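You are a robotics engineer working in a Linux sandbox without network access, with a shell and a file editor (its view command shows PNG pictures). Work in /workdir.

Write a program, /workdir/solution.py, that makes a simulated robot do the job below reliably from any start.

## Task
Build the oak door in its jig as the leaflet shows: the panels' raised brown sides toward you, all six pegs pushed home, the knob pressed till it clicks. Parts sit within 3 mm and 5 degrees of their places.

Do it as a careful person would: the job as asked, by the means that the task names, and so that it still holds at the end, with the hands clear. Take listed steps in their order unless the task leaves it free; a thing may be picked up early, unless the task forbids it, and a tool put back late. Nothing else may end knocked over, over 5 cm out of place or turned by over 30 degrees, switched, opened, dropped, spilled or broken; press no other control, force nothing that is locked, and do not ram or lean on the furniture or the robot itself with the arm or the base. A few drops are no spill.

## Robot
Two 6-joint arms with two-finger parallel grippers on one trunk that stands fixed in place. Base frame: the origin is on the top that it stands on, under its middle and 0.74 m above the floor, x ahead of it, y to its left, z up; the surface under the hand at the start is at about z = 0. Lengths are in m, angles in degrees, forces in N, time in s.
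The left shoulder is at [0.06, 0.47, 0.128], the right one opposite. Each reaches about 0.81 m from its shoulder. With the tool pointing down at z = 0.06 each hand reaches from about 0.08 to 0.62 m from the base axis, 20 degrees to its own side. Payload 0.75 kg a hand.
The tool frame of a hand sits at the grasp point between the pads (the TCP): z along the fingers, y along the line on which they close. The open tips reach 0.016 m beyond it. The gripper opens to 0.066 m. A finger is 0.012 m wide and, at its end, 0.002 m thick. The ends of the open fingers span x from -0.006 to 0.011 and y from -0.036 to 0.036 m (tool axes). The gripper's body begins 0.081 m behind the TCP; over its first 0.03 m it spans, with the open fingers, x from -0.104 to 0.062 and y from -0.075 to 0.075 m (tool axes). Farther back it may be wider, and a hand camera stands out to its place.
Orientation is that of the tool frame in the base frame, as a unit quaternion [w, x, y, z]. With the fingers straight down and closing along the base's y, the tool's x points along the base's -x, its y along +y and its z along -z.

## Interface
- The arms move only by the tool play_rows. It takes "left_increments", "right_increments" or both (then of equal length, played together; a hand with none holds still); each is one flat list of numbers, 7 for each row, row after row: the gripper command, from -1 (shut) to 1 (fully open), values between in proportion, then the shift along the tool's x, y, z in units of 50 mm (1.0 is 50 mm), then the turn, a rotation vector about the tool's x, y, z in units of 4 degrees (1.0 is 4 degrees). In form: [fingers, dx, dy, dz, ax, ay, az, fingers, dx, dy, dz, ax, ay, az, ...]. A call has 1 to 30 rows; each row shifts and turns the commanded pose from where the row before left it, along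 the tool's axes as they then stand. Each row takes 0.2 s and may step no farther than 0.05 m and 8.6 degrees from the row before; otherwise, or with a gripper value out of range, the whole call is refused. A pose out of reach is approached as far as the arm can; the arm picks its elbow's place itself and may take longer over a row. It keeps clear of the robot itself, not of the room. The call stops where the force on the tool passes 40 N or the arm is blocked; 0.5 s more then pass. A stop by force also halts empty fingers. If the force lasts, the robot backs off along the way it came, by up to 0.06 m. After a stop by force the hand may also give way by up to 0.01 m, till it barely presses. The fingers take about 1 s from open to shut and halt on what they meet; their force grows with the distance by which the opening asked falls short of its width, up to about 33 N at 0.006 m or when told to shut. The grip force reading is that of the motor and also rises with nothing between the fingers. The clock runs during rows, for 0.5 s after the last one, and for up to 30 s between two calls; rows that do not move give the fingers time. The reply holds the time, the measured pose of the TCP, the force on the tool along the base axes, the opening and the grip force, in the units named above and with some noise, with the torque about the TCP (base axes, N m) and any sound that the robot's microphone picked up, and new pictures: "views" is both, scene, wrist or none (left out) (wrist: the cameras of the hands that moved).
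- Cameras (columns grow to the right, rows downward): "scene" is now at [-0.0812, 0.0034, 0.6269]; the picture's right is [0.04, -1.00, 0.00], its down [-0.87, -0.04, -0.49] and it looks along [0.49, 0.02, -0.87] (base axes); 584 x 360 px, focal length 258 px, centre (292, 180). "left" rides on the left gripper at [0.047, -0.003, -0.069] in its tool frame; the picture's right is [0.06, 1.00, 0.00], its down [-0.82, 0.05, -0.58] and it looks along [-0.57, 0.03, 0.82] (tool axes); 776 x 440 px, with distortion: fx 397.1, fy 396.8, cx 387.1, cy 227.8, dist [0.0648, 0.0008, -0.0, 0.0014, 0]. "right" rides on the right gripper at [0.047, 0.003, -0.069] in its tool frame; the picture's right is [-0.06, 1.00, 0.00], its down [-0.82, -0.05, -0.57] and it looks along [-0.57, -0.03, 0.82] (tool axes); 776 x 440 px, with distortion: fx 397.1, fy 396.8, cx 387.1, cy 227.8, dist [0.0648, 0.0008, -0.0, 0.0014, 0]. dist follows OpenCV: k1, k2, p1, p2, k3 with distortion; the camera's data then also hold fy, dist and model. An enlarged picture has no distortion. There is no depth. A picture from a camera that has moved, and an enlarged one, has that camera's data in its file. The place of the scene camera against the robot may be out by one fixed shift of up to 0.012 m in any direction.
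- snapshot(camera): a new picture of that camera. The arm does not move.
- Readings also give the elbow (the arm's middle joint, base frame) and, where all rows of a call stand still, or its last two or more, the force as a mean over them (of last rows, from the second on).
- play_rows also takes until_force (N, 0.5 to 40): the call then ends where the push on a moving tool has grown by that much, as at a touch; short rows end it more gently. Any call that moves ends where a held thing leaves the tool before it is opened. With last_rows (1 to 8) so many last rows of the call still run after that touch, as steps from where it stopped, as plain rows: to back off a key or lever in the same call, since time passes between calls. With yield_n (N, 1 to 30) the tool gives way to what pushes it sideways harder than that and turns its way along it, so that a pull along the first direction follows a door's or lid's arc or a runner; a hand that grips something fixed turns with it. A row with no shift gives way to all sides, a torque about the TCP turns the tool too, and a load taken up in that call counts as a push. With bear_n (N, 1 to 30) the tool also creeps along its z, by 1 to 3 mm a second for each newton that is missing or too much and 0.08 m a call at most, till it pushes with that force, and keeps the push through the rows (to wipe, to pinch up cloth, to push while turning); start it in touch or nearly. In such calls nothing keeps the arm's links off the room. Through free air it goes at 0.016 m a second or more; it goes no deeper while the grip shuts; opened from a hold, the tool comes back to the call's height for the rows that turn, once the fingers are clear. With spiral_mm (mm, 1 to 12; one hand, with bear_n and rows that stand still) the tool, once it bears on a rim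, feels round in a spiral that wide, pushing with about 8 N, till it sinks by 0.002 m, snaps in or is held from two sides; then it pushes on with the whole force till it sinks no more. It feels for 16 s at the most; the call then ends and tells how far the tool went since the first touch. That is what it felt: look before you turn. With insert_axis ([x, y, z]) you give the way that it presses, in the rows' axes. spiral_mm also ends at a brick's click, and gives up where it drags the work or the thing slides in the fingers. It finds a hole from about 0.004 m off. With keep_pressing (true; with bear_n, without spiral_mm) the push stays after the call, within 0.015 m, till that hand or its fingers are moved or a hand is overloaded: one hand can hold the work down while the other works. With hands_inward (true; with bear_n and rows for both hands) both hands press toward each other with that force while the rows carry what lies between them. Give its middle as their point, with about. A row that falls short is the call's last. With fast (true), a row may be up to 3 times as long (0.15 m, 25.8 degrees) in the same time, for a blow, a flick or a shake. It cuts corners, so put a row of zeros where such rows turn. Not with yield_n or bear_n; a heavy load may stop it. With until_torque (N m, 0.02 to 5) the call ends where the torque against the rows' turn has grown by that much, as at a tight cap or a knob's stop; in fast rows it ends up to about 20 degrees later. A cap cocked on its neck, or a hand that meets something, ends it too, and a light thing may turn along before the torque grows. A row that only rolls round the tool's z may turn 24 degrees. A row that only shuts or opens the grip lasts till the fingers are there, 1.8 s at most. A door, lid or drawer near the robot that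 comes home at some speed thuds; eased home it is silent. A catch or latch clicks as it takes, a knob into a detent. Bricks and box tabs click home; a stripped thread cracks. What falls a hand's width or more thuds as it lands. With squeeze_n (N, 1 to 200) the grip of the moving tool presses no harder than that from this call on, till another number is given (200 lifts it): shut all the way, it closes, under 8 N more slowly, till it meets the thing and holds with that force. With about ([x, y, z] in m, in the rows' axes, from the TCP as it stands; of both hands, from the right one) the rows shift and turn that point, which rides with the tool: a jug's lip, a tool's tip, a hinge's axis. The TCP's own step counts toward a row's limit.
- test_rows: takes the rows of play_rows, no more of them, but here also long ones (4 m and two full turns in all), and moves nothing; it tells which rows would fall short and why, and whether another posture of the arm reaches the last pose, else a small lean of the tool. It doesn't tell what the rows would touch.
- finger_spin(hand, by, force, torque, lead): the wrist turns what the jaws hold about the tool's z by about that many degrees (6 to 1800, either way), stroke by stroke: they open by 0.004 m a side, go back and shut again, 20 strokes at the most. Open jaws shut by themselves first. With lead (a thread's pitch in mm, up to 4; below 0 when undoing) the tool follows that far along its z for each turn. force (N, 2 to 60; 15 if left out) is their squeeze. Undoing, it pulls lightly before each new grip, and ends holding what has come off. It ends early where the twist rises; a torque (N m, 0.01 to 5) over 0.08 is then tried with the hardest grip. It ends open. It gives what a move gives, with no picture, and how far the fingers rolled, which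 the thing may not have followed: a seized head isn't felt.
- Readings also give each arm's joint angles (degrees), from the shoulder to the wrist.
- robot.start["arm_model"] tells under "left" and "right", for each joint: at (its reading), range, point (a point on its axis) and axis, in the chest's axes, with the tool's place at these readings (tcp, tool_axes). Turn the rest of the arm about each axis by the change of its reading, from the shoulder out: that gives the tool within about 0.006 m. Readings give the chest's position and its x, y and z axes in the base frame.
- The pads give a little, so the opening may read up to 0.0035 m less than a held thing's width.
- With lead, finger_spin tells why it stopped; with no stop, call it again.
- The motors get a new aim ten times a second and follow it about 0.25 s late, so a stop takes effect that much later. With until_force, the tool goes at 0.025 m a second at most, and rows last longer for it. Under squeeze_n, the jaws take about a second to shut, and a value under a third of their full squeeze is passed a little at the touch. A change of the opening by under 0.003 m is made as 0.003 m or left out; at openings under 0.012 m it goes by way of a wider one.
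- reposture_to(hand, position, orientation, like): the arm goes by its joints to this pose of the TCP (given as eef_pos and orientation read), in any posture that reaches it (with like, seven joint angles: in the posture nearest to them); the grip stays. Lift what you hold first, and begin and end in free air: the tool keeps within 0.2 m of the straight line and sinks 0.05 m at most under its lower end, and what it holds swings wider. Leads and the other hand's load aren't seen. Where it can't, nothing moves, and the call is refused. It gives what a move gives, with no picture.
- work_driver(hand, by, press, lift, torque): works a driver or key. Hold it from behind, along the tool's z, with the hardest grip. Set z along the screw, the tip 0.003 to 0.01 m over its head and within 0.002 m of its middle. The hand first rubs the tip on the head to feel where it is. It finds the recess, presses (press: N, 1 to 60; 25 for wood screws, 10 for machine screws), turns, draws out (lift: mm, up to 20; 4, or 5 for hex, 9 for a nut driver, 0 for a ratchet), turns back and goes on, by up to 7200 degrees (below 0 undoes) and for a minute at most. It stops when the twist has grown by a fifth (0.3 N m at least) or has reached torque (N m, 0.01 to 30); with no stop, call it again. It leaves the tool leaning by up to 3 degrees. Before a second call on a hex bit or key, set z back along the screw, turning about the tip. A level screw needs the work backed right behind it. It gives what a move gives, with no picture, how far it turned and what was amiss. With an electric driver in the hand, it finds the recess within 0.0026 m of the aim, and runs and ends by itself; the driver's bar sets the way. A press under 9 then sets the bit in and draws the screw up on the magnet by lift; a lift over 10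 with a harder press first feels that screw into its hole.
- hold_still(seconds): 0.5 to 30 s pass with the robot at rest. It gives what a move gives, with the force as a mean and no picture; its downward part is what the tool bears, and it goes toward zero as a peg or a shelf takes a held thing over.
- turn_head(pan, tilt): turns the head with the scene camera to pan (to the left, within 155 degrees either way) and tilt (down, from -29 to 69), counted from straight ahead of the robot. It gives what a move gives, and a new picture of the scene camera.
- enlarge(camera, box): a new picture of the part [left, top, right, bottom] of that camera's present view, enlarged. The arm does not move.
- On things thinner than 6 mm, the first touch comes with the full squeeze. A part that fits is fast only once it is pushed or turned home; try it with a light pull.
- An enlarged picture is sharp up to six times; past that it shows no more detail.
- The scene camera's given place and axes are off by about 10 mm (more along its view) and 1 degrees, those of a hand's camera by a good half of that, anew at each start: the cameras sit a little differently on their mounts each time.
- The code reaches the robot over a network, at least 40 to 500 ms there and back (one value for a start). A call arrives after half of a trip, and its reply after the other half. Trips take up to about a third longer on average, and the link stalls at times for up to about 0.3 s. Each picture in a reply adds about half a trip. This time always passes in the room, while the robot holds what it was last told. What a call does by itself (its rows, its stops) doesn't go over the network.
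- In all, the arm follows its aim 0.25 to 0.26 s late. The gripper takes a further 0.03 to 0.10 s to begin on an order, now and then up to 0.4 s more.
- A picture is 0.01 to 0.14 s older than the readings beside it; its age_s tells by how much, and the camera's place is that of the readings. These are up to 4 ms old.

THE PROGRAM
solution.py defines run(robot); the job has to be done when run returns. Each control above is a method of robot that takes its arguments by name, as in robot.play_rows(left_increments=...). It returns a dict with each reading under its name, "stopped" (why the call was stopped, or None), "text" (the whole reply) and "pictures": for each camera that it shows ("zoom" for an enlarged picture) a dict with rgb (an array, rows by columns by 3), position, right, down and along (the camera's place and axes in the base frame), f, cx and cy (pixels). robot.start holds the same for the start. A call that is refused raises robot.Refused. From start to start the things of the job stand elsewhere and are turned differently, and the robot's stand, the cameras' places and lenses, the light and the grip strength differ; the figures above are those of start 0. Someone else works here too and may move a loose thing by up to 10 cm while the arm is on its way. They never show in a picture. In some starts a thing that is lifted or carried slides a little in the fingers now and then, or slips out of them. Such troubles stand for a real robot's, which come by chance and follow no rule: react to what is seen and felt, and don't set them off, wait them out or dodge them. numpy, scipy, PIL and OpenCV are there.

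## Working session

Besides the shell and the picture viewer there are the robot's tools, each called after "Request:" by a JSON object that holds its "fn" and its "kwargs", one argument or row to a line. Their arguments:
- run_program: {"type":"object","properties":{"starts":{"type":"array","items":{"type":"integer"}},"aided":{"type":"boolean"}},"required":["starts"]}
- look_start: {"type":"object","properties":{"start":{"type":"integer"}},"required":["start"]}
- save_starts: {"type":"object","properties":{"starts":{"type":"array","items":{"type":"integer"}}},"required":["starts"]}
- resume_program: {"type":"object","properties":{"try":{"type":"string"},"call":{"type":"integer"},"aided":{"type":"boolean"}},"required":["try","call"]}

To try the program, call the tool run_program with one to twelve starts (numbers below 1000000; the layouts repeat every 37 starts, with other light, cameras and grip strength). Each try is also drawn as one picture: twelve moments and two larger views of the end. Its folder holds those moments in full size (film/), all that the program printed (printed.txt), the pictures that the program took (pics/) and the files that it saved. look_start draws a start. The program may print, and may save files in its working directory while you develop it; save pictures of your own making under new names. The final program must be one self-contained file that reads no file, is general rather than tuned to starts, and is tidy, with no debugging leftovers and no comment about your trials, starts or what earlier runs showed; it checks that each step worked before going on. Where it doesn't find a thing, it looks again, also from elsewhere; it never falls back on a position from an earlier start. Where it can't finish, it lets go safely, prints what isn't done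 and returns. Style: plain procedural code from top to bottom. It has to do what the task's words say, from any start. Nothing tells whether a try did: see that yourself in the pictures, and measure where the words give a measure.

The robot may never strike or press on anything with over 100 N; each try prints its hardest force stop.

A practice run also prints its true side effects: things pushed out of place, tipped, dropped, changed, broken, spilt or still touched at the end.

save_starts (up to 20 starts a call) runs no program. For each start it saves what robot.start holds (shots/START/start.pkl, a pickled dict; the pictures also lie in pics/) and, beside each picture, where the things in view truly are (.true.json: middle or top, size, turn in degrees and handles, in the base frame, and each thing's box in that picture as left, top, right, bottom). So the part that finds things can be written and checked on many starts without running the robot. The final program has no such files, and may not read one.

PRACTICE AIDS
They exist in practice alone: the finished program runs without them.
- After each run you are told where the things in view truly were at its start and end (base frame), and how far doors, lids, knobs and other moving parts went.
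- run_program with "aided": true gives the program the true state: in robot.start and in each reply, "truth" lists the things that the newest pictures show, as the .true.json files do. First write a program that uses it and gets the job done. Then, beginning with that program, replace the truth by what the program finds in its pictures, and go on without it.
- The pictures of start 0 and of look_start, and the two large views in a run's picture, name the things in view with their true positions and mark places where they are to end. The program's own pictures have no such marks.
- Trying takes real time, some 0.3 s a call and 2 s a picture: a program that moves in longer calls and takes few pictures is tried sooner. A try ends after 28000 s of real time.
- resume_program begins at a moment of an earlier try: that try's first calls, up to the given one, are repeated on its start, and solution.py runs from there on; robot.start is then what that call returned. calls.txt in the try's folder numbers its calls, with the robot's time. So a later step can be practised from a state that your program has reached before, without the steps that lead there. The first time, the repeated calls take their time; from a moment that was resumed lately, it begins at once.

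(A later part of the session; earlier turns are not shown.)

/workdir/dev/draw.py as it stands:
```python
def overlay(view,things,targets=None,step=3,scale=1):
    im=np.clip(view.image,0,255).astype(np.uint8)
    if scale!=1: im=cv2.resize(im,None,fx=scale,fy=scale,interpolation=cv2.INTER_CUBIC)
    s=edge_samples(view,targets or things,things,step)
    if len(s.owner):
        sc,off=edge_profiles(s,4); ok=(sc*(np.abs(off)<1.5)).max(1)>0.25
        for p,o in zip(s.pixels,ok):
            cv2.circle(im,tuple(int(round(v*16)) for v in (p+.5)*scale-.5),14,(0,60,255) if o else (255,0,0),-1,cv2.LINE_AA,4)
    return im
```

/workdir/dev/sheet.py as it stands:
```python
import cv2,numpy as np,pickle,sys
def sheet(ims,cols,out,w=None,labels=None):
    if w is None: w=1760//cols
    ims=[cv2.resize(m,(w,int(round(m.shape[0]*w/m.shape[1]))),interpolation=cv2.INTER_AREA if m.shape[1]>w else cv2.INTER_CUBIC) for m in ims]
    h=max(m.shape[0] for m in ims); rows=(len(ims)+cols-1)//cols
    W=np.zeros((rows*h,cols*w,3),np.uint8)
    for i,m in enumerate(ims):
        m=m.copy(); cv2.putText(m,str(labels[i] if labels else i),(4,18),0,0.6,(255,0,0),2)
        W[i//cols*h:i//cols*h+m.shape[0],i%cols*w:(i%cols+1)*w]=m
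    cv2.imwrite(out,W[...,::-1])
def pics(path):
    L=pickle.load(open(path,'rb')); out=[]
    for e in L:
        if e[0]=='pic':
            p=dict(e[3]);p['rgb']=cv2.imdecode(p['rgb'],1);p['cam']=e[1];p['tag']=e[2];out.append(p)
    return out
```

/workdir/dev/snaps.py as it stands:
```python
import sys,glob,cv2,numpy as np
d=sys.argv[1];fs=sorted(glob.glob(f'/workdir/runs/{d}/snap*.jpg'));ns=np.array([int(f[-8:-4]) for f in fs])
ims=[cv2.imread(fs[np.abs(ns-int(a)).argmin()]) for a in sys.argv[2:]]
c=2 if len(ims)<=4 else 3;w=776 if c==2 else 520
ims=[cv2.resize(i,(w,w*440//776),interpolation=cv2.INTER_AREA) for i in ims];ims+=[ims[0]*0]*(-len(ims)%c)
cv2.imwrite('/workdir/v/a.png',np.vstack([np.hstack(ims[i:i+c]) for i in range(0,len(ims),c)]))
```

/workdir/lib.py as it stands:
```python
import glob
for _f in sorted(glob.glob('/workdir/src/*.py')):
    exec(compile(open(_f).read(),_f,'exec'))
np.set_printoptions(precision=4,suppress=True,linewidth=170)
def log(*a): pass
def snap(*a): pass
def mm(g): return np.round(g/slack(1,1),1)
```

```bash
cd /workdir && cat dev/off.py | head -40; ls runs/014_start18/pics | grep -E "^(24[0-9]|25[01]|33[0-7])_" | tr '\n' ' '; python3 -c "
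import json
for t in json.load(open('shots/18/pics/000_scene.true.json'))['things'] if isinstance(json.load(open('shots/18/pics/000_scene.true.json')),dict) else json.load(open('shots/18/pics/000_scene.true.json')):
    if 'panel' in str(t) or 'knob' in str(t): print(t)
" | cut -c1-250; cat src/i_see.py
```

```text
from lib import *
import lib,glob,sys
exec(open('/workdir/dev/util.py').read());exec(open('/workdir/dev/draw.py').read())
from sheet import sheet
def u8(v): return np.clip(v.image,0,255).astype(np.uint8)
def load_cp(path): return pickle.loads(zlib.decompress(open(glob.glob(path)[-1],'rb').read()))[0]
243_zoom.json 243_zoom.png 247_zoom.json 247_zoom.png 248_zoom.json 248_zoom.png 333_zoom.json 333_zoom.png 334_zoom.json 334_zoom.png 336_zoom.json 336_zoom.png 337_zoom.json 337_zoom.png {'name': 'knob stile', 'centre': [0.46, 0.17, 0.031], 'size': [0.36, 0.045, 0.019], 'yaw': -90.0, 'tilt': 90, 'foot_top_z': [0.008, 0.053], 'box': [133, 87, 271, 114]}
{'name': 'raised door panel', 'centre': [0.308, -0.35, 0.08], 'size': [0.128, 0.014, 0.141], 'yaw': -90.0, 'tilt': 0, 'foot_top_z': [0.009, 0.15], 'box': [383, 95, 455, 136]}
{'name': 'raised door panel', 'centre': [0.383, -0.35, 0.08], 'size': [0.128, 0.014, 0.141], 'yaw': -90.0, 'tilt': 0, 'foot_top_z': [0.009, 0.15], 'box': [377, 70, 444, 113]}
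{'name': 'door knob', 'centre': [0.306, 0.383, 0.029], 'size': [0.026, 0.026, 0.037], 'yaw': -90.0, 'tilt': 96, 'foot_top_z': [0.014, 0.044], 'box': [108, 152, 121, 164]}


# ---------------------------------------------------------------- pictures, and what they tell of the arms
# An arm's errors are 18 numbers: of its base's pose, of its joints' zeros and of its camera's pose on the hand.

ERROR_SPREAD = np.r_[slack((11, 11, 3), (0.6, 0.6, 1.2)), np.array([1, 0.7, 0.4, 3, 2.5, 3.5]) * DEG, slack((5, 5, 11), 0.5)]


def wrist_view(cell, arm, towards=None, zoom=1.0):
    """An undistorted picture from the hand, enlarged round a point if one is given."""
    size = np.array(cell.robot.start["pictures"][arm.hand]["rgb"].shape[1::-1])
    picture = enlarged(cell, arm.hand, place(arm.camera), size, towards, zoom)
    q = posture(IDEAL[arm.hand], camera_pose(picture) @ inv(arm.given_mount), -1.0)
    if q is not None and travel(q, arm.q) < 0.01:
        arm.q = q
        pose_arm(arm)
    return view_of(picture, arm.camera, robot_of(cell) + cell.frame)


def head_view(cell, towards=None, zoom=1.0):
    size = np.array(cell.robot.start["pictures"]["scene"]["rgb"].shape[1::-1])
    return view_of(enlarged(cell, "scene", place(cell.head), size, towards, zoom), cell.head, robot_of(cell) + cell.frame)


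def enlarged(cell, camera, T, size, towards, zoom):
    half, middle = size / zoom / 2, size / 2
    if towards is not None:
        p = apply(inv(T), towards)
        middle = np.clip(middle + cell.robot.start["pictures"][camera]["f"] * p[:2] / max(p[2], 0.01), half, size - half)
    corners = np.rint(np.r_[middle - half, middle + half]).astype(int).tolist()
    return cell.robot.enlarge(camera=camera, box=corners)["pictures"]["zoom"]


def frozen(view):
    """The view as it will stay when the robot moves on."""
    return Record(**{**vars(view), "camera": node(place(view.camera)),
                     "blockers": [thing(t.name, t.shape, place(t)) for t in view.blockers]})


def set_errors(arm, errors):
    arm.errors = errors
    arm.build = Record(base=nudged(IDEAL[arm.hand].base, errors[:6]), offset=errors[6:12])
    arm.camera.local = arm.given_mount @ pose(errors[12:15], rot(errors[15:]))
    arm.pedestal.local[:2, 3] = arm.build.base[:2, 3]
    pose_arm(arm)


def camera_rates(arm, q):
    """The camera's pose at these readings, and how it shifts and turns with each of the arm's errors."""
    C = forward(arm.build, q) @ arm.camera.local
    rates = np.zeros((6, 18))
    rates[:, :6] = lever_map(C[:3, 3] - arm.build.base[:3, 3])
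    rates[:, 6:12] = joint_rates(arm.build, q, C[:3, 3])
    rates[:3, 12:15] = rates[3:, 15:] = C[:3, :3]
    return C, rates


def lever_map(lever):
    """Takes a shift and turn at one point to those at a point that lies this far from it."""
    M = np.eye(6)
    M[:3, 3:] = np.cross(np.eye(3), lever).T
    return M


def own_to_outer(T):
    return np.kron(np.eye(2), T[:3, :3])


def learn_errors(arm):
    """Least squares over all sightings; the newest counts most, so the model is best where the arm now is."""
    for _ in range(4):
        information = np.diag(1 / ERROR_SPREAD ** 2)
        pull = -information @ arm.errors
        terms = []
        for mount, covariance in arm.mount_sightings:
            step = inv(arm.camera.local) @ mount
            terms.append((np.eye(18)[12:], np.r_[step[:3, 3], rotvec(step)], covariance + np.diag(slack(0.3, 0.12) ** 2)))
        for s in arm.sightings:
            C, rates = camera_rates(arm, s.q)
            newest = s is arm.sightings[-1] and arm.known
            terms.append((rates, gap(C, s.camera), s.covariance + np.diag(slack(0.35, 0.09) ** 2) * (0.15 if newest else 1)))
        for rates, miss, covariance in terms:
            weight = np.linalg.inv(covariance)
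            if arm.known:
                weight = weight / (1 + miss @ weight @ miss / 40)
            information = information + rates.T @ weight @ rates
            pull = pull + rates.T @ weight @ miss
        arm.doubt = np.linalg.inv(information)
        set_errors(arm, arm.errors + arm.doubt @ pull)


def anchors_of(cell):
    return cell.fixtures + [part for part in cell.parts if part.steady]


def sight_fingers(cell, arm, view):
    """Find the camera's pose on the hand from where the fingers show."""
    fingers = [arm.fingers[side][0] for side in (-1, 1)]
    hand_only = Record(**{**vars(view), "blockers": []})
    before, best = arm.camera.local, None
    for depth in (0,) if arm.mount_sightings else (0, 0.012, -0.008, 0.022):
        arm.camera.local = before @ pose((0, 0, depth))
        fit([hand_only], fingers, fingers, [(arm.camera, slack((4, 4, 6), 0.5))], (16, 6) if arm.mount_sightings else (60, 20), 3)
        result = fit([hand_only], fingers, fingers, [(arm.camera, slack((4, 4, 6), 0.4))], (6, 4), 3)
        if best is None or result.overall > best[0].overall:
            best = result, arm.camera.local
    arm.camera.local = before
    if best[0].overall > 0.45:
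        arm.mount_sightings.append((best[1], best[0].covariance))
        learn_errors(arm)
    return best[0]


def sight_fixtures(cell, arm, view):
    """Find the hand from the fixtures that the view shows, and learn the arm's errors from that."""
    anchors, things, W = anchors_of(cell), scene_of(cell), arm.wrist.local
    if arm.doubt is None:
        learn_errors(arm)
    C, rates = camera_rates(arm, arm.q)
    to_wrist = own_to_outer(W).T @ lever_map(W[:3, 3] - C[:3, 3])
    covariance = to_wrist @ rates @ arm.doubt @ rates.T @ to_wrist.T
    spread = 1.3 * np.sqrt(np.diag(covariance)) + slack(1.0, 0.3)
    reach = int(np.clip(view.f * (norm(spread[3:5]) * 1.6 + norm(spread[:2]) * 4), 8, 70))
    random, best = np.random.default_rng(2), None
    for attempt in range(6 if reach > 30 else 1):
        start = random.multivariate_normal(np.zeros(6), covariance) * (attempt > 0)
        arm.wrist.local = W @ pose(start[:3], rot(start[3:]))
        if reach > 12:
            fit([view], anchors, things, [(arm.wrist, spread)], (reach, 20) if reach > 30 else (reach,), 9)
        result = fit([view], anchors, things, [(arm.wrist, spread + slack(1.0, 0.2))], (8, 4), 6)
        if best is None or result.overall > best[0].overall:
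            best = result, arm.wrist.local
        if result.overall > 0.68:
            break
    result, found = best
    arm.wrist.local = W
    if result.overall < 0.55 or result.total < 120:
        return None
    C = found @ arm.tool.local @ arm.camera.local
    to_camera = lever_map(C[:3, 3] - found[:3, 3]) @ own_to_outer(found)
    arm.sightings = arm.sightings[:12] + arm.sightings[12:][-24:]
    arm.sightings.append(Record(q=arm.q, camera=C, covariance=to_camera @ result.covariance @ to_camera.T))
    learn_errors(arm)
    return result


def look(cell, arm):
    view = wrist_view(cell, arm)
    sight_fixtures(cell, arm, view)
    return view


def head_look(cell, towards, zoom):
    """An enlarged head picture, set right on the fixtures and seated parts that it shows."""
    view = head_view(cell, towards, zoom)
    view.camera = node(place(cell.head))
    if fit([view], anchors_of(cell), scene_of(cell), [(view.camera, slack(0.5, 0.06))], (5, 4), 7).overall < 0.4:
        view.camera = node(place(cell.head))
    return view


def look_postures(arm, space, targets, ranges, steepest, count, room, seed=0):
    """Random joint sets at which the camera looks at one of the targets from the clear."""
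    random, found = np.random.default_rng(seed), []
    for _ in range(count * 60):
        target = targets[random.integers(len(targets))]
        along = unit(random.normal(size=3) * 0.6 - EZ)
        if along[2] > -math.cos(steepest):
            continue
        C = frame(target - along * random.uniform(*ranges), random.normal(size=3), along) @ pose(rotation=rot(EX * -8 * DEG))
        q = posture(arm.build, C @ inv(arm.camera.local), 7 * DEG)
        if q is not None and clearance(space, q) > room:
            found.append(q)
            if len(found) == count:
                break
    return found


def calibrate(cell, arm):
    """Look at the fixtures from those postures that tell most about the arm's errors. Gives the views."""
    targets = [apply(place(f), s.middle) for f in cell.fixtures if f.name != "stile rack" for s in f.shape.solids]
    space = space_for(cell, arm)
    choices = [q for q in look_postures(arm, space, targets, (0.22, 0.3), 48 * DEG, 160, 0.07) if forward(arm.build, q)[2, 3] > 0.16]
    noise, views = np.diag(1 / slack(1, 0.25) ** 2), []
    learn_errors(arm)

    def worth(q):
        rates = camera_rates(arm, q)[1]
        return np.linalg.slogdet(np.eye(6) + noise @ rates @ arm.doubt @ rates.T)[1] - 1.5 * travel(arm.q, q)

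    for _ in range(min(12, len(choices))):
        travel_to(cell, arm, choices.pop(int(np.argmax([worth(q) for q in choices]))))
        view = wrist_view(cell, arm)
        if len(arm.mount_sightings) < 3:
            sight_fingers(cell, arm, view)
        sight_fixtures(cell, arm, view)
        views.append((arm.q, view, frozen(view)))
        if len(arm.sightings) >= 6 and arm.mount_sightings:
            arm.known = True
            learn_errors(arm)
            for q, _, still in views:
                still.camera.local = forward(arm.build, q) @ arm.camera.local
            return [still for _, _, still in views]
    raise Setback("the %s hand's camera can't make out the fixtures" % arm.hand)
```

```bash
cd /workdir && ls runs/014_start18/pics | wc -l;  ls runs/014_start18/pics | grep png | sed 's/_zoom.png//' | tr '\n' ' ' | cut -c1-900; ./py dev/snaps.py 014_start18 241 246 332 333
```

```text
616
000_left.png 000_right.png 000_scene.png 009_scene.png 010 011 012 013 014 015 016 019 023 027 030 032 035 040 045 047 051 053 056 062 063 067 068 072 073 079 081 083 088 089 093 094 096 097 113 114 117 118 125 127 129 133 134 138 139 141 142 155 156 160 161 167 169 171 175 176 180 181 183 184 199 200 203 204 209 212 214 219 220 225 226 231 237 239 243 247 248 252 253 255 256 268 269 273 274 278 280 283 288 289 292 293 295 296 303 304 306 307 312 313 315 316 322 323 326 327 333 334 336 337 342 343 345 346 353 354 356 357 374 375 378 379 383 385 387 392 393 395 396 398 399 404 405 407 408 413 414 416 417 424 425 427 428 434 435 437 438 444 445 447 448 454 455 457 458 482 483 486 487 490 492 496 500 501 504 505 507 508 517 518 521 522 528 530 532 536 540 542 559 562 563 567 570 572 577 579 581 597 600 601 606 609 611 615 618 620 638 641 642 647 651 655 661 662 663 664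 665 666 668 670 672 6
```

View /workdir/v/a.png

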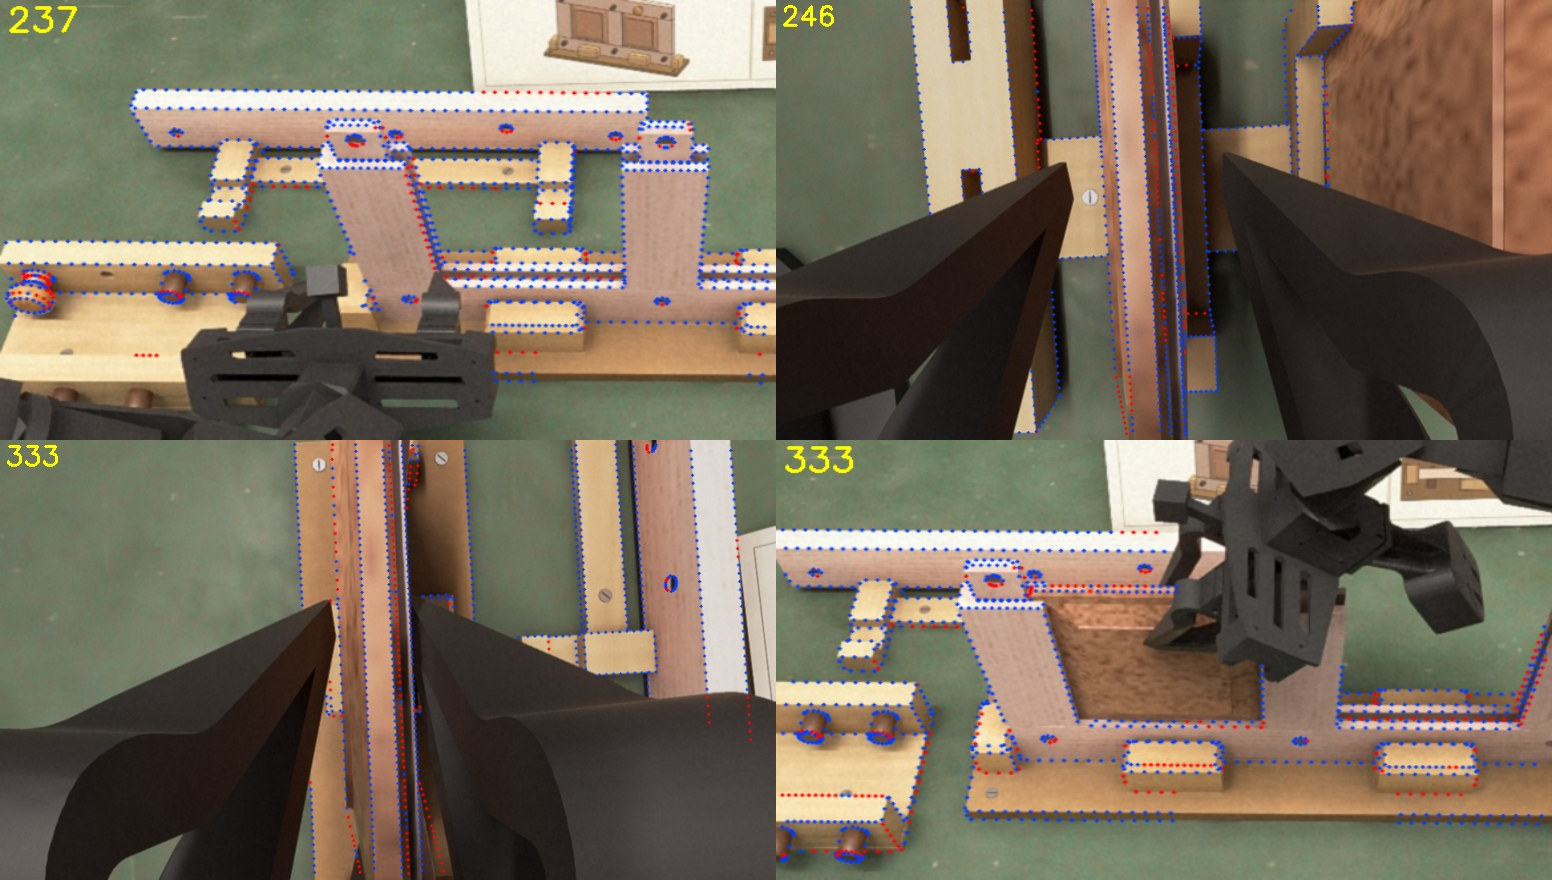

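```bash
cd /workdir && awk -F/ '($1>=442 && $1<=516) || ($1>=592 && $1<=604)' runs/014_start18/log.txt | grep -v "wrist" | sed 's/ sd .*//' | cut -c1-120; ./py dev/snaps.py 014_start18 484 488 500 600 
```

```text
442/851 PLAN knob stile left top False 3.24 grip 0 [0 0 5] tool z [-0 -0.5 -0.87]
444/857   fit knob stile 1.0 115 [0.4 -0 -0.1 -0.2 0.1 0]
446/860   fit knob stile 1.0 92 [-0 0 0 0.2 0 0]
450/865   fit knob stile 1.0 107 [0.1 -0 -0.2 -0.1 -0 -0]
450/865   at grip [1.7 -0.8 1.1 -0.3 -0.7 0.3]
452/869   shut 18.8
455/871   fit knob stile 0.83 180 [0.9 0.2 0 0.5 0.1 -0]
458/879   fit knob stile 0.82 245 [-0.4 0.4 0.2 -0.9 -0.3 -0.4]
461/882   fit knob stile 0.83 243 [0.1 -0.2 -0.3 -0.4 0.1 -0.3]
462/886  lined up [-0.5 0.2 0.2 0.1 0.1 0]
463/888  sink 28.49 [-0.1 -0.8 28.5 -0.2 -0 -0] F [-3.2 5.1 -4.6]
464/889  sink 23.85 [0.1 -0.1 23.8 0.1 -0 -0.1] F [-2.7 3.4 -4.8]
465/891  sink 19.04 [0.2 -0.6 19 -0.1 0.1 0.1] F [3.4 -5.2 0.6]
466/893  sink 12.82 [0.9 -0.9 12.8 -0.1 0 0.4] F [4.3 -5.8 1.7]
467/895  sink 4.64 [-0.6 -0.1 4.6 0.1 0.3 -0] F [-2.6 2.5 -4.3]
468/897  sink 0.02 [0.5 -1 0 -0.3 -0.1 0] F [-0.9 2 -1.7]
468/897  stopped 0.02 [0.52 -0.96 -1.05]
471/898   fit knob stile 0.9 217 [0.1 0.7 -0.2 0.2 1 0.1]
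471/898  seated 0.9 [0.1 0.7 -0.2 0.2 1 0.1]
475/903   fit knob stile 0.84 233 [0.1 0.8 -0.7 -0.1 0.3 0]
475/903  seated 0.84 [0.1 0.8 -0.7 -0.1 0.3 0]
477/913 PLAN peg 1 left hole False 3.2 grip 1 [-10 0 0] tool z [0.84 -0.01 -0.54]
480/926   fit peg 1 0.56 88 [-0.1 0 -0.7 -0 -1.5 0.2]
482/930   fit peg 1 0.56 84 [-0 -0 -0.2 0 0.1 -0.1]
484/933   fit peg 1 0.64 76 [-0.3 -0.3 0.2 -0 -0.3 -0]
484/933   at grip [0.1 -1.5 1.2 -0.2 -0.4 -0]
486/936   shut 13.5
488/940   fit peg 1 0.55 71 [-1.1 0.1 0.7 0 2.1 0]
488/940   fit peg 1 0.42 81 [-3.4 0.5 2.5 0.2 -3.2 0]
492/960   fit peg 1 0.54 71 [0 -0 -0.3 -0.1 -0.3 -0]
492/960   fit peg 1 0.43 76 [2.8 0.1 -5.1 -0.1 -2.8 -0.1]
494/963   fit peg 1 0.48 69 [0.2 0.2 0.1 0.2 0.2 0.1]
494/963   fit peg 1 0.49 75 [-1.7 0.4 2.7 0.4 -3 0.2]
497/969  lined up [-0.4 -0.2 -0.2 0 0.3 0.1]
498/970  sink 22.03 [-22 0.8 -1.6 -0 0.1 -0] F [-0.4 -0.1 -0.9]
499/972  sink 18.95 [-19 -0.7 -0.8 -0.2 0.2 -0.3] F [-2 -1.5 -0.7]
500/974  sink 16.48 [-16.5 -0.1 -0.4 0.1 -0 -0.2] F [-1.3 1.2 -2.8]
501/976  sink 12.2 [-12.2 -0.4 -0.4 -0.1 0 -0.2] F [-0.4 -2.4 -1.7]
502/977  sink 8.04 [-8 -0.1 -0.1 -0.1 0.1 -0.1] F [0.7 -3.8 -1.8]
503/979  sink 2.39 [-2.4 -0.2 -0.4 0.1 0.2 -0.2] F [0.3 0.2 -2.3]
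504/981  sink -1.65 [1.7 -0.6 -0.4 -0.1 0 -0.2] F [-0.7 0.1 -1.5]
505/983  push 6 [2.2 -1.2 -0.6 -0.1 0.2 -0.3] F [-5.7 -2 1.9]
506/985  push 9 [2.1 -1.3 -0.5 -0 0.2 -0.4] F [-8.7 5.1 0.7]
507/987  push 12 [2.2 -1.6 -0.5 0 0.3 -0.4] F [-12.2 8.3 2.6]
508/989  push 15 [2.2 -1.6 -0.6 0.3 0.4 -0.5] F [-12.6 6.1 2.5]
510/990   fit peg 1 0.48 64 [-0.5 0.2 1.2 0.2 0.5 0.1]
510/990   fit peg 1 0.51 67 [-1.8 0.3 0.6 0.1 -4.4 0]
510/990  pushed [2.3 -1 -0.5 0.3 0.8 -0.7]
514/995   fit peg 1 0.57 87 [-0.9 -0.3 -1.4 -0 -0.2 0.4]
514/995  seated 0.57 [-0.9 -0.3 -1.4 -0 -0.2 0.4]
516/1008 PLAN peg 2 left hole False 2.99 grip 1 [-10 0 0] tool z [0.29 -0 -0.96]
592/1166 PLAN peg 4 left hole False 2.37 grip 1 [-10 0 0] tool z [0.66 -0.01 -0.75]
595/1176   fit peg 4 0.74 86 [-0.1 0.5 -0.4 -0 -2.6 -0.2]
599/1182   fit peg 4 0.74 87 [0 -0 -0.1 -0 -0.5 0.1]
603/1193   fit peg 4 0.78 32 [0.2 -0.2 -0 -0 -0.2 0.1]
603/1193   at grip [52 9.3 -33.6 -9 -8.9 -3.4]
604/1195   shut 0.0
604/1195 SETBACK the peg 4 is not between the fingers
```

View /workdir/v/a.png

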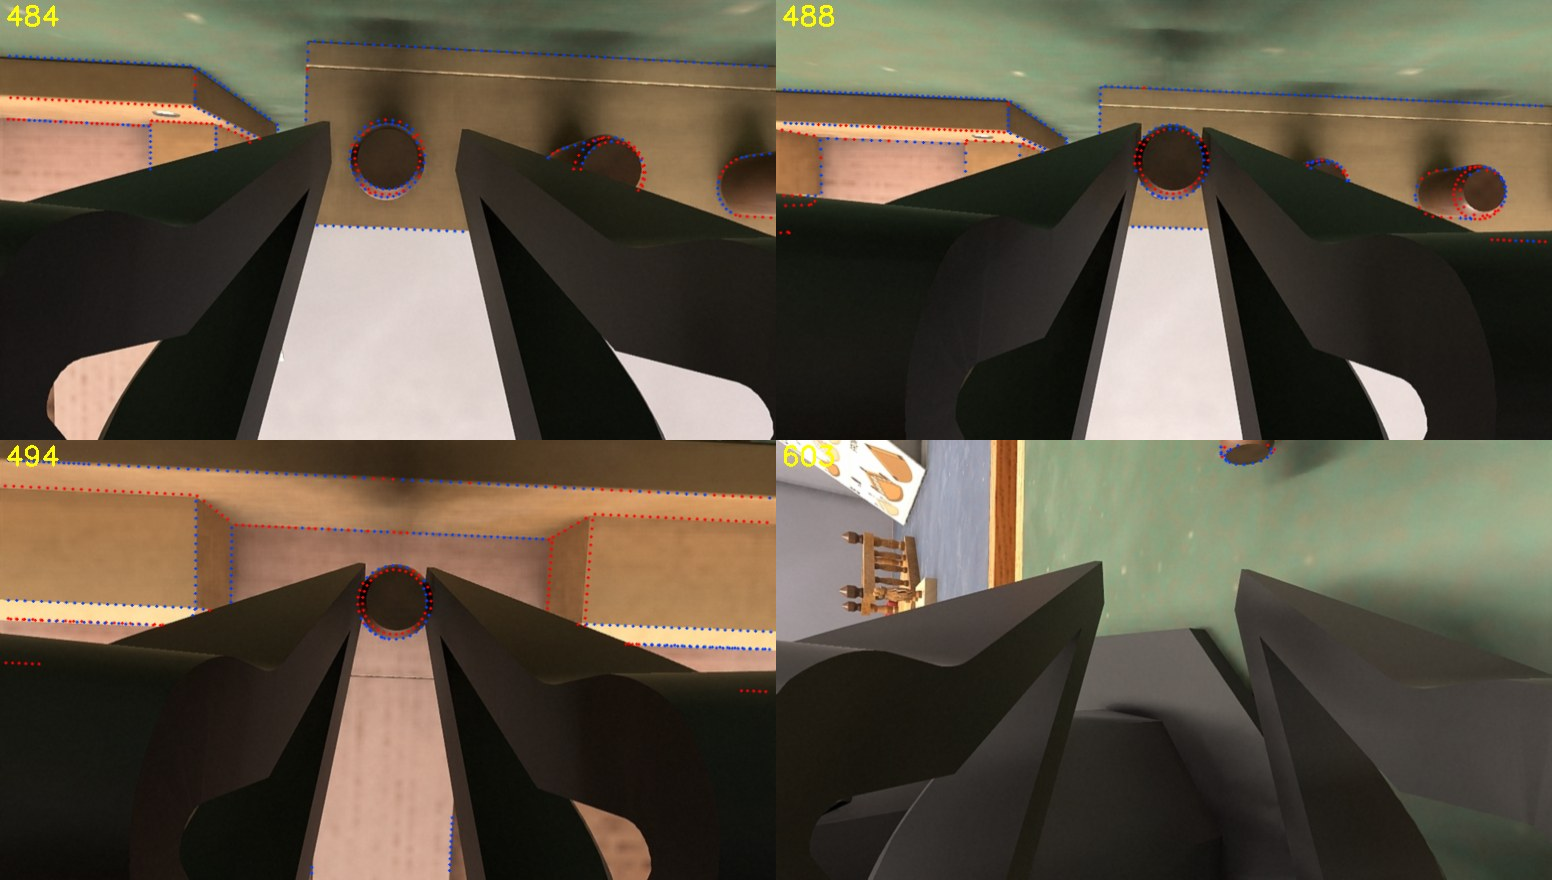

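```bash
cd /workdir && cat src/f_body.py src/g_plan.py
```

```text
# ---------------------------------------------------------------- the robot's own shape, and clearance

OPEN = 0.066
FINGER_TIP, FINGER_ROOT = ((-1.6, 8.4), (-0.1, 1.5), 16.5), ((-22.8, 20), (5.8, 27.9), -42)


def finger_shapes(side):
    """The outer and the inner part of the finger on that side (-1, 1) of the tool's y."""
    (tip_x, tip_y, tip_z), (root_x, root_y, root_z) = FINGER_TIP, FINGER_ROOT
    root = corners_of(root_x, np.multiply(root_y, side), [root_z])
    return (shape([solid(corners_of(tip_x, np.multiply(tip_y, side), [tip_z]) + root, BLACK)]),
            shape([solid(root + corners_of((-29, 25), (7 * side, 31 * side), [-60]), BLACK)]))


FINGERS = {side: finger_shapes(side) for side in (-1, 1)}
PALM = shape([box((-29, 25), (-64, 64), (-81, -72), BLACK), box((-31, 33), (-74, 74), (-116, -81), BLACK),
              box((-31, 33), (-24, 24), (-205, -116), BLACK), box((-104, -31), (-24, 24), (-140, -90), BLACK),
              box((36, 62), (-12, 12), (-92, -74), BLACK)])
LIMB = shape([box((-34, 34), (-34, 34), (-25, 325), BLACK)])
PEDESTAL = shape([turned_solid([(0, 104), (14, 104)], BLACK, 8), turned_solid([(14, 74), (85, 74), (165, 45)], BLACK, 8)])
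POST = shape([box((-42, 42), (-42, 42), (0, 14), BLACK), box((-16, 16), (-16, 16), (14, 480), BLACK)])


def finger_balls():
    """Balls (x, y, z, radius in mm) that cover the finger on the side of +y."""
    (tip_x, tip_y, tip_z), (root_x, root_y, root_z) = FINGER_TIP, FINGER_ROOT
    balls = []
    for z in (15, 11, 7, 2, -4, -11, -19, -28, -38):
        t = (tip_z - z) / (tip_z - root_z)
        xs, ys = (np.array(a) + t * (np.array(b) - a) for a, b in ((tip_x, root_x), (tip_y, root_y)))
        r = (ys[1] - ys[0]) / 2
        balls += [(x, ys.mean(), z, r) for x in np.linspace(xs[0] + 0.7 * r, xs[1] - 0.7 * r, 4)]
    return np.array(balls + [(x, 18, z, 13) for x in (-18, -2, 14) for z in (-52, -70)]) * MM


FINGER_BALLS = finger_balls()
PALM_BALLS = np.array([(x, y, -99, 21) for x in (-16, 18) for y in np.linspace(-60, 60, 6)]
                      + [(0, 0, z, 38) for z in (-130, -165, -200)]
                      + [(-45, 0, -118, 22), (-78, -8, -114, 28), (-78, 8, -114, 28), (50, 0, -72, 14), (38, 0, -82, 12)]) * MM


def boxes_of(things):
    """Every solid of the things as a box: turns, middles and half sizes."""
    turns, middles, halves = [np.eye(3)], [np.array([0, 0, -1.0])], [np.array([9, 9, 1.0])]
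    for t in things:
        T = place(t)
        for s in t.shape.solids:
            turns.append(T[:3, :3])
            middles.append(apply(T, s.middle))
            halves.append(np.ptp(s.corners, axis=0) / 2)
    return Record(turns=np.array(turns), middles=np.array(middles), halves=np.array(halves))


def box_gaps(boxes, points, within=0.15):
    """Each point's distance from the nearest box (the table is one); distances above within are not exact."""
    low, high = points.min(0) - within, points.max(0) + within
    extent = np.einsum("bij,bj->bi", np.abs(boxes.turns), boxes.halves)
    near = np.all((boxes.middles + extent > low) & (boxes.middles - extent < high), axis=1)
    if not near.any():
        return np.full(len(points), within)
    outside = np.abs((points[None] - boxes.middles[near, None]) @ boxes.turns[near]) - boxes.halves[near, None]
    deepest = np.maximum(np.maximum(outside[..., 0], outside[..., 1]), outside[..., 2])
    outside = np.maximum(outside, 0)
    return (np.sqrt(np.einsum("bpi,bpi->bp", outside, outside)) + np.minimum(deepest, 0)).min(0)


def hand_balls(opening):
    finger = FINGER_BALLS + (0, opening / 2, 0, 0)
    return np.vstack([finger, finger * (1, -1, 1, 1), PALM_BALLS])


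def limb_balls(points):
    """Balls along the forearm and the outer part of the upper arm, from the points of chain()."""
    shoulder, elbow, wrist = points[1], points[2], points[3]
    along = np.array([0.0, 0.14, 0.28, 0.42, 0.56, 0.7, 0.85])[:, None]
    return np.vstack([np.column_stack([elbow + along * (wrist - elbow), [0.055, 0.05, 0.048, 0.046, 0.044, 0.04, 0.038]]),
                      np.column_stack([shoulder + along[4:] * (elbow - shoulder), [0.045] * 3])])


def surface_points(its_shape, spacing=0.008):
    """Points along a shape's edges."""
    points = its_shape.points[(its_shape.spacing >= spacing * 0.7) & ~its_shape.is_hole]
    points = np.vstack([points] + [s.corners for s in its_shape.solids])
    return points[np.unique(np.round(points / (0.7 * spacing)), axis=0, return_index=True)[1]]



# ---------------------------------------------------------------- finding a way
# A space is what one arm has to keep clear of, with the fingers' opening and the points of what they carry.

JOINT_REACH = np.array([0.7, 0.7, 0.5, 0.3, 0.3, 0.15])


def space_of(build, things, opening=OPEN, load=None):
    return Record(build=build, boxes=boxes_of(things), balls=hand_balls(opening),
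                  load=np.zeros((0, 3)) if load is None else load)


def clearance(space, q, within=0.12):
    T, points, _ = chain(space.build, q)
    ends = np.vstack([np.column_stack([apply(T, space.balls[:, :3]), space.balls[:, 3]]),
                      np.column_stack([apply(T, space.load), np.zeros(len(space.load))])])
    limb = limb_balls(points)
    own = np.minimum(segment_gaps(ends[:, :3], points[1], points[2]) - 0.045,
                     segment_gaps(ends[:, :3], points[2], points[3] + 0.4 * (points[2] - points[3])) - 0.02)
    return min((box_gaps(space.boxes, ends[:, :3], within) - ends[:, 3]).min(), 6 * (own - ends[:, 3]).min(),
               (box_gaps(space.boxes, limb[:, :3], within) - limb[:, 3]).min())


def segment_gaps(points, a, b):
    t = np.clip((points - a) @ (b - a) / ((b - a) @ (b - a)), 0, 1)
    return norm_rows(points - a - t[:, None] * (b - a))


def travel(a, b):
    return norm((b - a) * JOINT_REACH)


def way_clear(space, q, margin):
    """Joint sets that lead from a tight place toward the clear, by small shifts of the tool."""
    way, room = [q], clearance(space, q)
    while room < margin and len(way) < 14:
        T = forward(space.build, way[-1])
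        steps = [posture(space.build, shifted(T, 0.008 * unit(d)))
                 for d in [EZ, -T[:3, 2]] + [EZ * up + rot_z(a * DEG) @ EX for up in (0.3, 1.5) for a in range(0, 360, 45)]]
        rooms = [-1 if q is None or travel(q, way[-1]) > 0.04 else clearance(space, q) - 0.0007 * (k > 0) for k, q in enumerate(steps)]
        if max(rooms) < room - 0.0003:
            break
        way.append(steps[int(np.argmax(rooms))])
        room = max(room, max(rooms))
    return way


def clear_way(space, start, goal, margin):
    """A way that first leaves a tight start, and comes to a tight goal from the clear; or None."""
    way = joint_way(space, start, goal, margin, 0)
    if way is None:
        first, last = way_clear(space, start, margin), way_clear(space, goal, margin)
        way = joint_way(space, first[-1], last[-1], margin, 500)
        return way and first[:-1] + way + last[-2::-1]
    return way


def joint_way(space, start, goal, margin, effort):
    """Joint sets between which straight joint moves keep the margin (less near a tight start or goal), or None."""
    ends = [(q, clearance(space, q) - 0.003) for q in (start, goal)]

    def spare(q):
        return clearance(space, q) - min([margin] + [room + 0.12 * travel(q, end) for end, room in ends])

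    def free_until(a, b):
        done, length = 0.0, max(travel(a, b), 1e-9)
        last = a
        while True:
            q = a + (b - a) * min(done / length, 1.0)
            room = spare(q)
            if room < 0:
                return last
            if done >= length:
                return b
            last, done = q, done + min(max(0.008, room), 0.06)

    if free_until(start, goal) is goal:
        return [start, goal]
    random = np.random.default_rng(1)
    low = np.maximum(JOINT_LOW + 0.1, np.minimum(start, goal) - 0.9)
    high = np.minimum(JOINT_HIGH - 0.1, np.maximum(start, goal) + 0.9)
    trees = [[(start, None)], [(goal, None)]]

    def grow(tree, target):
        parent = min(tree, key=lambda twig: travel(twig[0], target))
        end = free_until(parent[0], target)
        if end is target or travel(end, parent[0]) > 0.01:
            tree.append((end, parent))
            return tree[-1]
        return None

    def root_path(twig):
        return [] if twig is None else root_path(twig[1]) + [twig[0]]

    for attempt in range(effort):
        side = attempt % 2
        target = random.uniform(low, high)
        if attempt % 8 < 4:
            target = trees[side][random.integers(len(trees[side]))][0] + random.normal(size=6) * 0.2 + (0, -0.25, -0.1, 0, 0, 0)
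            target = np.clip(target, JOINT_LOW + 0.1, JOINT_HIGH - 0.1)
        first = grow(trees[side], target)
        second = first and grow(trees[1 - side], first[0])
        if second and second[0] is first[0]:
            way = root_path(first) + root_path(second)[-2::-1]
            way = way[::-1] if side else way
            for _ in range(40):
                i, j = sorted(random.choice(len(way) - 1, 2))
                a, b = (way[k] + (way[k + 1] - way[k]) * random.uniform() * random.integers(2) for k in (i, j))
                b = way[j + 1] if random.integers(2) else b
                if i < j and free_until(a, b) is b:
                    way = way[:i + 1] + [a, b] + way[j + 1:]
                    way = way[:1] + [q for before, q in zip(way, way[1:]) if travel(before, q) > 1e-6]
            return way
    return None
```

```bash
cd /workdir && cat src/l_grip.py
```

```text
# ---------------------------------------------------------------- choosing grips
# A grip is a pose of the tool in a part's axes. A seat is where a part is to go, and the straight way into it.

TIP = np.array([3.4, 0, 16.5]) * MM
ROLLS = [pose(rotation=rot(EX * angle * DEG)) for angle in range(0, 360, 15)]


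def grips_at(middle, closing, angles, beyond, width, opening, worth=0.0):
    """Grips that close along that axis on the middle (mm), with the tips beyond it; angle 0 points down the part's z."""
    zero = -EZ if closing != 2 else EY
    grips = []
    for angle in angles:
        along = rot(np.eye(3)[closing] * angle * DEG) @ zero
        for sign in (1, -1):
            G = frame((0, 0, 0), sign * np.eye(3)[closing], along)
            G[:3, 3] = np.array(middle) * MM + beyond * MM * along - G[:3, :3] @ TIP
            grips.append(Record(pose=G, closing=closing, middle=np.array(middle) * MM, width=width * MM, opening=opening * MM,
                                worth=worth))
    return grips


def grips_of(kind):
    round_about, grips = range(0, 360, 15), []
    if kind == "rail":
        for z in (-45, -30, -15, 0, 15, 30, 45):
            for angles, beyond in (((75, 90, 105, 255, 270, 285), 6), ((45, 60, 120, 135, 225, 240, 300, 315), 4.6)):
                grips += grips_at((0, 0, z), 1, angles, beyond, 45, 66, -abs(z) / 100)
            grips += grips_at((0, 0, z), 1, (15, 30, 150, 165, 195, 210, 330, 345), 8, 45, 66, -0.3 - abs(z) / 100)
            grips += grips_at((0, 0, z), 0, round_about, 8, 19, 40, -abs(z) / 100)
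    if kind == "stile":
        for y in (-60, -45, -30, -15, 0, 15, 30, 45, 60):
            grips += grips_at((0, y, 5), 0, range(-50, 51, 10), 7, 19, 40, -(y / 35) ** 2)
            grips += grips_at((0, y, 0), 2, (45, 60, 90, 120, 135, 225, 240, 270, 300, 315), 5, 45, 66, -1 - (y / 35) ** 2)
    if kind == "panel":
        for y in (-27, -14, 0, 14, 27):
            grips += grips_at((-1.5, y, 35), 0, range(-80, 81, 8), 6, 14, 36, -abs(y) / 60)
    if kind == "peg":
        grips += grips_at((-10, 0, 0), 1, range(15, -91, -8), 3.5, 15, 30)
    if kind == "knob":
        grips += grips_at((-19, 0, 0), 1, range(15, -91, -8), 4.5, 25.4, 42)
    return grips


GRIPS = {kind: grips_of(kind) for kind in ("rail", "stile", "panel", "peg", "knob")}


def likenesses(part):
    """The turns of a part, in its own axes, that its grips don't cover and that leave it looking the same."""
    return ROLLS if part.kind in ("peg", "knob") else [np.eye(4)]


def seat_of(poses, axis, depth, name, worth=0.0):
    """depth: how far the part goes along the axis from where it first meets others."""
    return Record(poses=poses, axis=np.array(axis, float), depth=depth, name=name, worth=worth)


def ease(arm, q):
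    """0 where the arm moves freely at this posture, and less toward its joints' ends, its full stretch and a straight wrist."""
    return -(max(0, 1 - joint_room(q) / (20 * DEG)) ** 2 + max(0, 1 - (q[2] - JOINT_LOW[2]) / (25 * DEG)) ** 2
             + max(0, 1 - (q[4] - JOINT_LOW[4]) / (25 * DEG)) ** 2)


def stations(arm, poses):
    """The joint sets at these tool poses, if straight ways lead from each to the next."""
    sets = []
    for T in poses:
        q = posture(arm.build, T, 3 * DEG)
        if q is None or (sets and np.abs(q - sets[-1]).max() > 70 * DEG):
            return None
        sets.append(q)
    return sets


def backed(T, by):
    return T @ pose((0, 0, -by))


def stand_off(part):
    return 0.06 if part.kind == "panel" else 0.045


def way_out(cell, part):
    """The shift that takes the part clear of what it lies on or in."""
    T = place(part)
    boxes = boxes_of([t for t in scene_of(cell) if t is not part])
    points = apply(T, part.skin)
    if part.kind in ("peg", "knob") and T[2, 3] > 0.02 and abs(T[2, 0]) < 0.3:
        return -T[:3, 0] * (part.shape.high[0] + 0.006)
    best = None
    sides = [np.zeros(3)] + [rot_z(a * DEG) @ EX * lean for lean in (0.35, 0.9) for a in range(0, 360, 45)]
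    for side in sides:
        heights = np.array([2, 5, 9, 14, 20, 27, 35, 45, 56]) * MM
        gaps = np.array([box_gaps(boxes, points + unit(EZ + side) * h, 0.02) for h in heights])
        sunk = (np.minimum(box_gaps(boxes, points, 0.02), 0) - gaps).max()
        clear = np.flatnonzero((gaps.min(1) > 0.008) & (heights > 0.025))
        k = clear[0] if len(clear) else -1
        merit = -max(sunk, 0.3 * MM) / MM - 0.3 * norm(side) + min(gaps[k].min(), 0.008) / 0.008
        if best is None or merit > best[0]:
            best = merit, unit(EZ + side) * heights[k]
    return best[1]


def hand_spaces(cell, arm, part, at, spare):
    """For each opening that the part's grips use: the space with the part at that pose."""
    other = other_arm(cell, arm)
    things = [t for t in scene_of(cell) + (other.parts if travel(other.q, PARK[other.hand]) < 0.05 else []) if t is not part]
    things.append(thing(part.name, part.shape, at))
    things += [t for t in cell.ghosts if norm(place(t)[:3, 3] - at[:3, 3]) > 0.01]
    return {g.opening: space_of(arm.build, things, min(g.opening, g.width + spare))
            for g in {g.opening: g for g in part.grips}.values()}


def approach_merit(arm, space, T, back, shift):
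    """How good it is to come straight to the tool pose from behind, and to move from it by the shift; or None."""
    sets = stations(arm, [backed(T, back), T, shifted(T, shift)])
    if sets is None:
        return None
    room = clearance(space, sets[1], 0.07)
    if room < 1.2 * MM or min(clearance(space, q, 0.07) for q in (sets[0], sets[2], (sets[0] + sets[1]) / 2, (sets[1] + sets[2]) / 2)) < 1.5 * MM:
        return None
    return min(room, 0.005) / 0.008 + min(ease(arm, q) for q in sets)


def takings(cell, arm, part, at, shift, grips):
    """For each of the grips (by index) that can take the part from the pose: its merit and the part's pose to use."""
    spaces, found = hand_spaces(cell, arm, part, at, 1.0), {}
    for k in grips:
        g = part.grips[k]
        for S in likenesses(part):
            T = at @ S @ g.pose
            merit = approach_merit(arm, spaces[g.opening], T, stand_off(part), shift) if T[2, 2] < 0.3 else None
            if merit is not None:
                merit += g.worth - 0.8 * abs(T[2, 1])
                if k not in found or merit > found[k].merit:
                    found[k] = Record(merit=merit, likeness=S)
    return found


def puttings(cell, arm, part, seats, grips):
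    """For each of the grips (by index) that can put the part into a seat: its merit, that seat and the part's pose."""
    found = {}
    for seat in seats:
        for P in seat.poses:
            spaces = hand_spaces(cell, arm, part, P, 0.01)
            for k in grips:
                g = part.grips[k]
                for S in likenesses(part):
                    T = P @ S @ g.pose
                    shift = -seat.axis * (seat.depth + 0.012)
                    merit = approach_merit(arm, spaces[g.opening], T, stand_off(part) * 0.7, shift) if T[2, 2] < 0.3 else None
                    if merit is not None:
                        merit += seat.worth + g.worth + seat_worth(part, seat, P @ S, T)
                        if k not in found or merit > found[k].merit:
                            found[k] = Record(merit=merit, seat=seat, pose=P @ S)
    return found


def seat_worth(part, seat, P, T):
    """A rail is best held low and with the camera above the fingers, so that it sees the tenon go in."""
    if part.kind == "rail" and seat.name != "table":
        return -(apply(T, TIP)[2] - P[2, 3]) / 0.04 + T[2, 0]
    return 0.0


def direct_plans(cell, part, seats):
    """For each arm: the grips that take the part from where it is, and those that put it into a seat."""
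    part.grips, holder = list(GRIPS[part.kind]), holder_of(cell, part)
    if holder:
        part.grips.append(Record(**{**vars(holder.hold), "pose": inv(part.local), "worth": 0.0}))
        takes = {holder.hand: {len(part.grips) - 1: Record(merit=1.0, likeness=np.eye(4))}, OTHER[holder.hand]: {}}
    else:
        shift = way_out(cell, part)
        takes = {hand: takings(cell, arm, part, place(part), shift, range(len(part.grips))) for hand, arm in cell.arms.items()}
    return takes, {hand: puttings(cell, arm, part, seats, range(len(part.grips))) for hand, arm in cell.arms.items()}


def holder_of(cell, part):
    return next((arm for arm in cell.arms.values() if arm.load is part), None)


def best_pair(takes, puts):
    """The best of the grips that are in both: its merit and index."""
    return max([(take.merit + puts[k].merit, k) for k, take in takes.items() if k in puts], default=(-np.inf, None))


def best_few(found, count):
    """The best half of that many grips, and as many others spread over the rest."""
    order = sorted(found, key=lambda k: -found[k].merit)
    rest = order[count // 2:]
    return order[:count // 2] + rest[::max(1, 2 * len(rest) // count)]


def table_seats(cell, part, count):
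    """Random free places on the table where the part can rest."""
    faces = {"rail": [rot_y(90 * DEG), rot_y(-90 * DEG), rot(EX * 90 * DEG), rot(EX * -90 * DEG)],
             "stile": [np.eye(3)]}.get(part.kind, [np.eye(3)])
    boxes = boxes_of([t for t in scene_of(cell) + cell.ghosts if t is not part])
    seats = []
    for _ in range(count * 30):
        face = cell.random.integers(len(faces))
        R = rot_z(cell.random.uniform(0, 2 * math.pi)) @ faces[face]
        P = pose((cell.random.uniform(0.1, 0.55), cell.random.normal() * 0.17, -(part.skin @ R[2]).min()), R)
        if box_gaps(boxes, apply(P, part.skin) * (1, 1, 0) + 0.02 * EZ, 0.03).min() > 0.018:
            seats.append(seat_of([P], -EZ, 0.015, "table", -0.5 * (face > 1)))
            if len(seats) == count:
                break
    return seats


def table_plan(cell, part, takes, puts):
    """The best way to lay the part down where a hand can take it on to its seat; failing that, just to lay it down."""
    best = None
    for seat in table_seats(cell, part, 120):
        P = seat.poses[0]
        onward = max(best_pair(takings(cell, arm, part, P, 0.03 * EZ, best_few(puts[hand], 12)), puts[hand])[0]
                     for hand, arm in cell.arms.items())
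        onward = max(onward, -9 - 5 * norm(P[:2, 3] - (0.25, 0)))
        for hand, arm in cell.arms.items():
            if best is None or onward + 1.4 > best.merit:
                lays = puttings(cell, arm, part, [seat], best_few(takes[hand], 16))
                merit, k = best_pair(takes[hand], lays)
                if k is not None and (best is None or merit + onward > best.merit):
                    best = Record(merit=merit + onward, arm=arm, grip=part.grips[k], take=takes[hand][k], put=lays[k], meeting=None)
    return best


def hands_apart(first, second):
    """The least gap between a hand that holds with the first grip and one that comes to the second, as either backs off."""
    parts = [(PALM, 0)] + [(s, side) for side in (-1, 1) for s in FINGERS[side]]
    boxes = boxes_of([thing("", s, pose((0, side * first.opening / 2, 1))) for s, side in parts if s is PALM])
    own, balls = hand_balls(first.width + 0.005), hand_balls(second.opening)
    gaps = []
    for A, B in ((first.pose, second.pose), (backed(first.pose, 0.03), second.pose), (first.pose, backed(second.pose, 0.03))):
        points = apply(inv(A) @ B, balls[:, :3])
        gaps += [(norm_rows(points[:, None] - own[:, :3]) - own[:, 3] - balls[:, 3:]).min(),
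                 (box_gaps(boxes, points + EZ, 0.1) - balls[:, 3]).min()]
    return min(gaps)


def passing_plan(cell, part, takes, puts):
    """The best way to pass the part in the air from a hand that can take it to one that can seat it."""
    grips, best = part.grips, None
    pairs = sorted(((takes[hand][a].merit + puts[OTHER[hand]][b].merit, hand, a, b) for hand in HANDS
                    for a in best_few(takes[hand], 80) for b in best_few(puts[OTHER[hand]], 24)), reverse=True)
    pairs = itertools.islice((p for p in pairs if hands_apart(grips[p[2]], grips[p[3]]) > 0.006), 25)
    things = [t for t in scene_of(cell) if t is not part]
    for merit, hand, a, b in pairs:
        giver, taker = cell.arms[hand], cell.arms[OTHER[hand]]
        for _ in range(60):
            P = pose(cell.random.uniform((0.2, -0.15, 0.25), (0.45, 0.15, 0.38)),
                     rot(cell.random.normal(size=3) * cell.random.choice([0.25, 1.0])))
            sets = [stations(arm, [P @ g.pose, backed(P @ g.pose, stand_off(part))]) for arm, g in ((giver, grips[a]), (taker, grips[b]))]
            if None in sets:
                continue
            total = merit + min(ease(giver, q) for pair in sets for q in pair) - 0.3 * norm(rotvec(P))
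            if best is not None and total < best.merit:
                continue
            held = apply(inv(grips[a].pose), part.skin)
            limbs = [limb_balls(chain(arm.build, pair[0])[1]) for arm, pair in zip((giver, taker), sets)]
            if (all(clearance(space_of(arm.build, things, OPEN, held if arm is giver else None), q) > 0.03
                    for arm, pair in zip((giver, taker), sets) for q in pair)
                    and norm_rows(limbs[0][:, None, :3] - limbs[1][:, :3]).min() > 0.14):
                best = Record(merit=total, arm=giver, grip=grips[a], take=takes[hand][a], meeting=P, second=grips[b],
                              put=puts[taker.hand][b])
    return best
```

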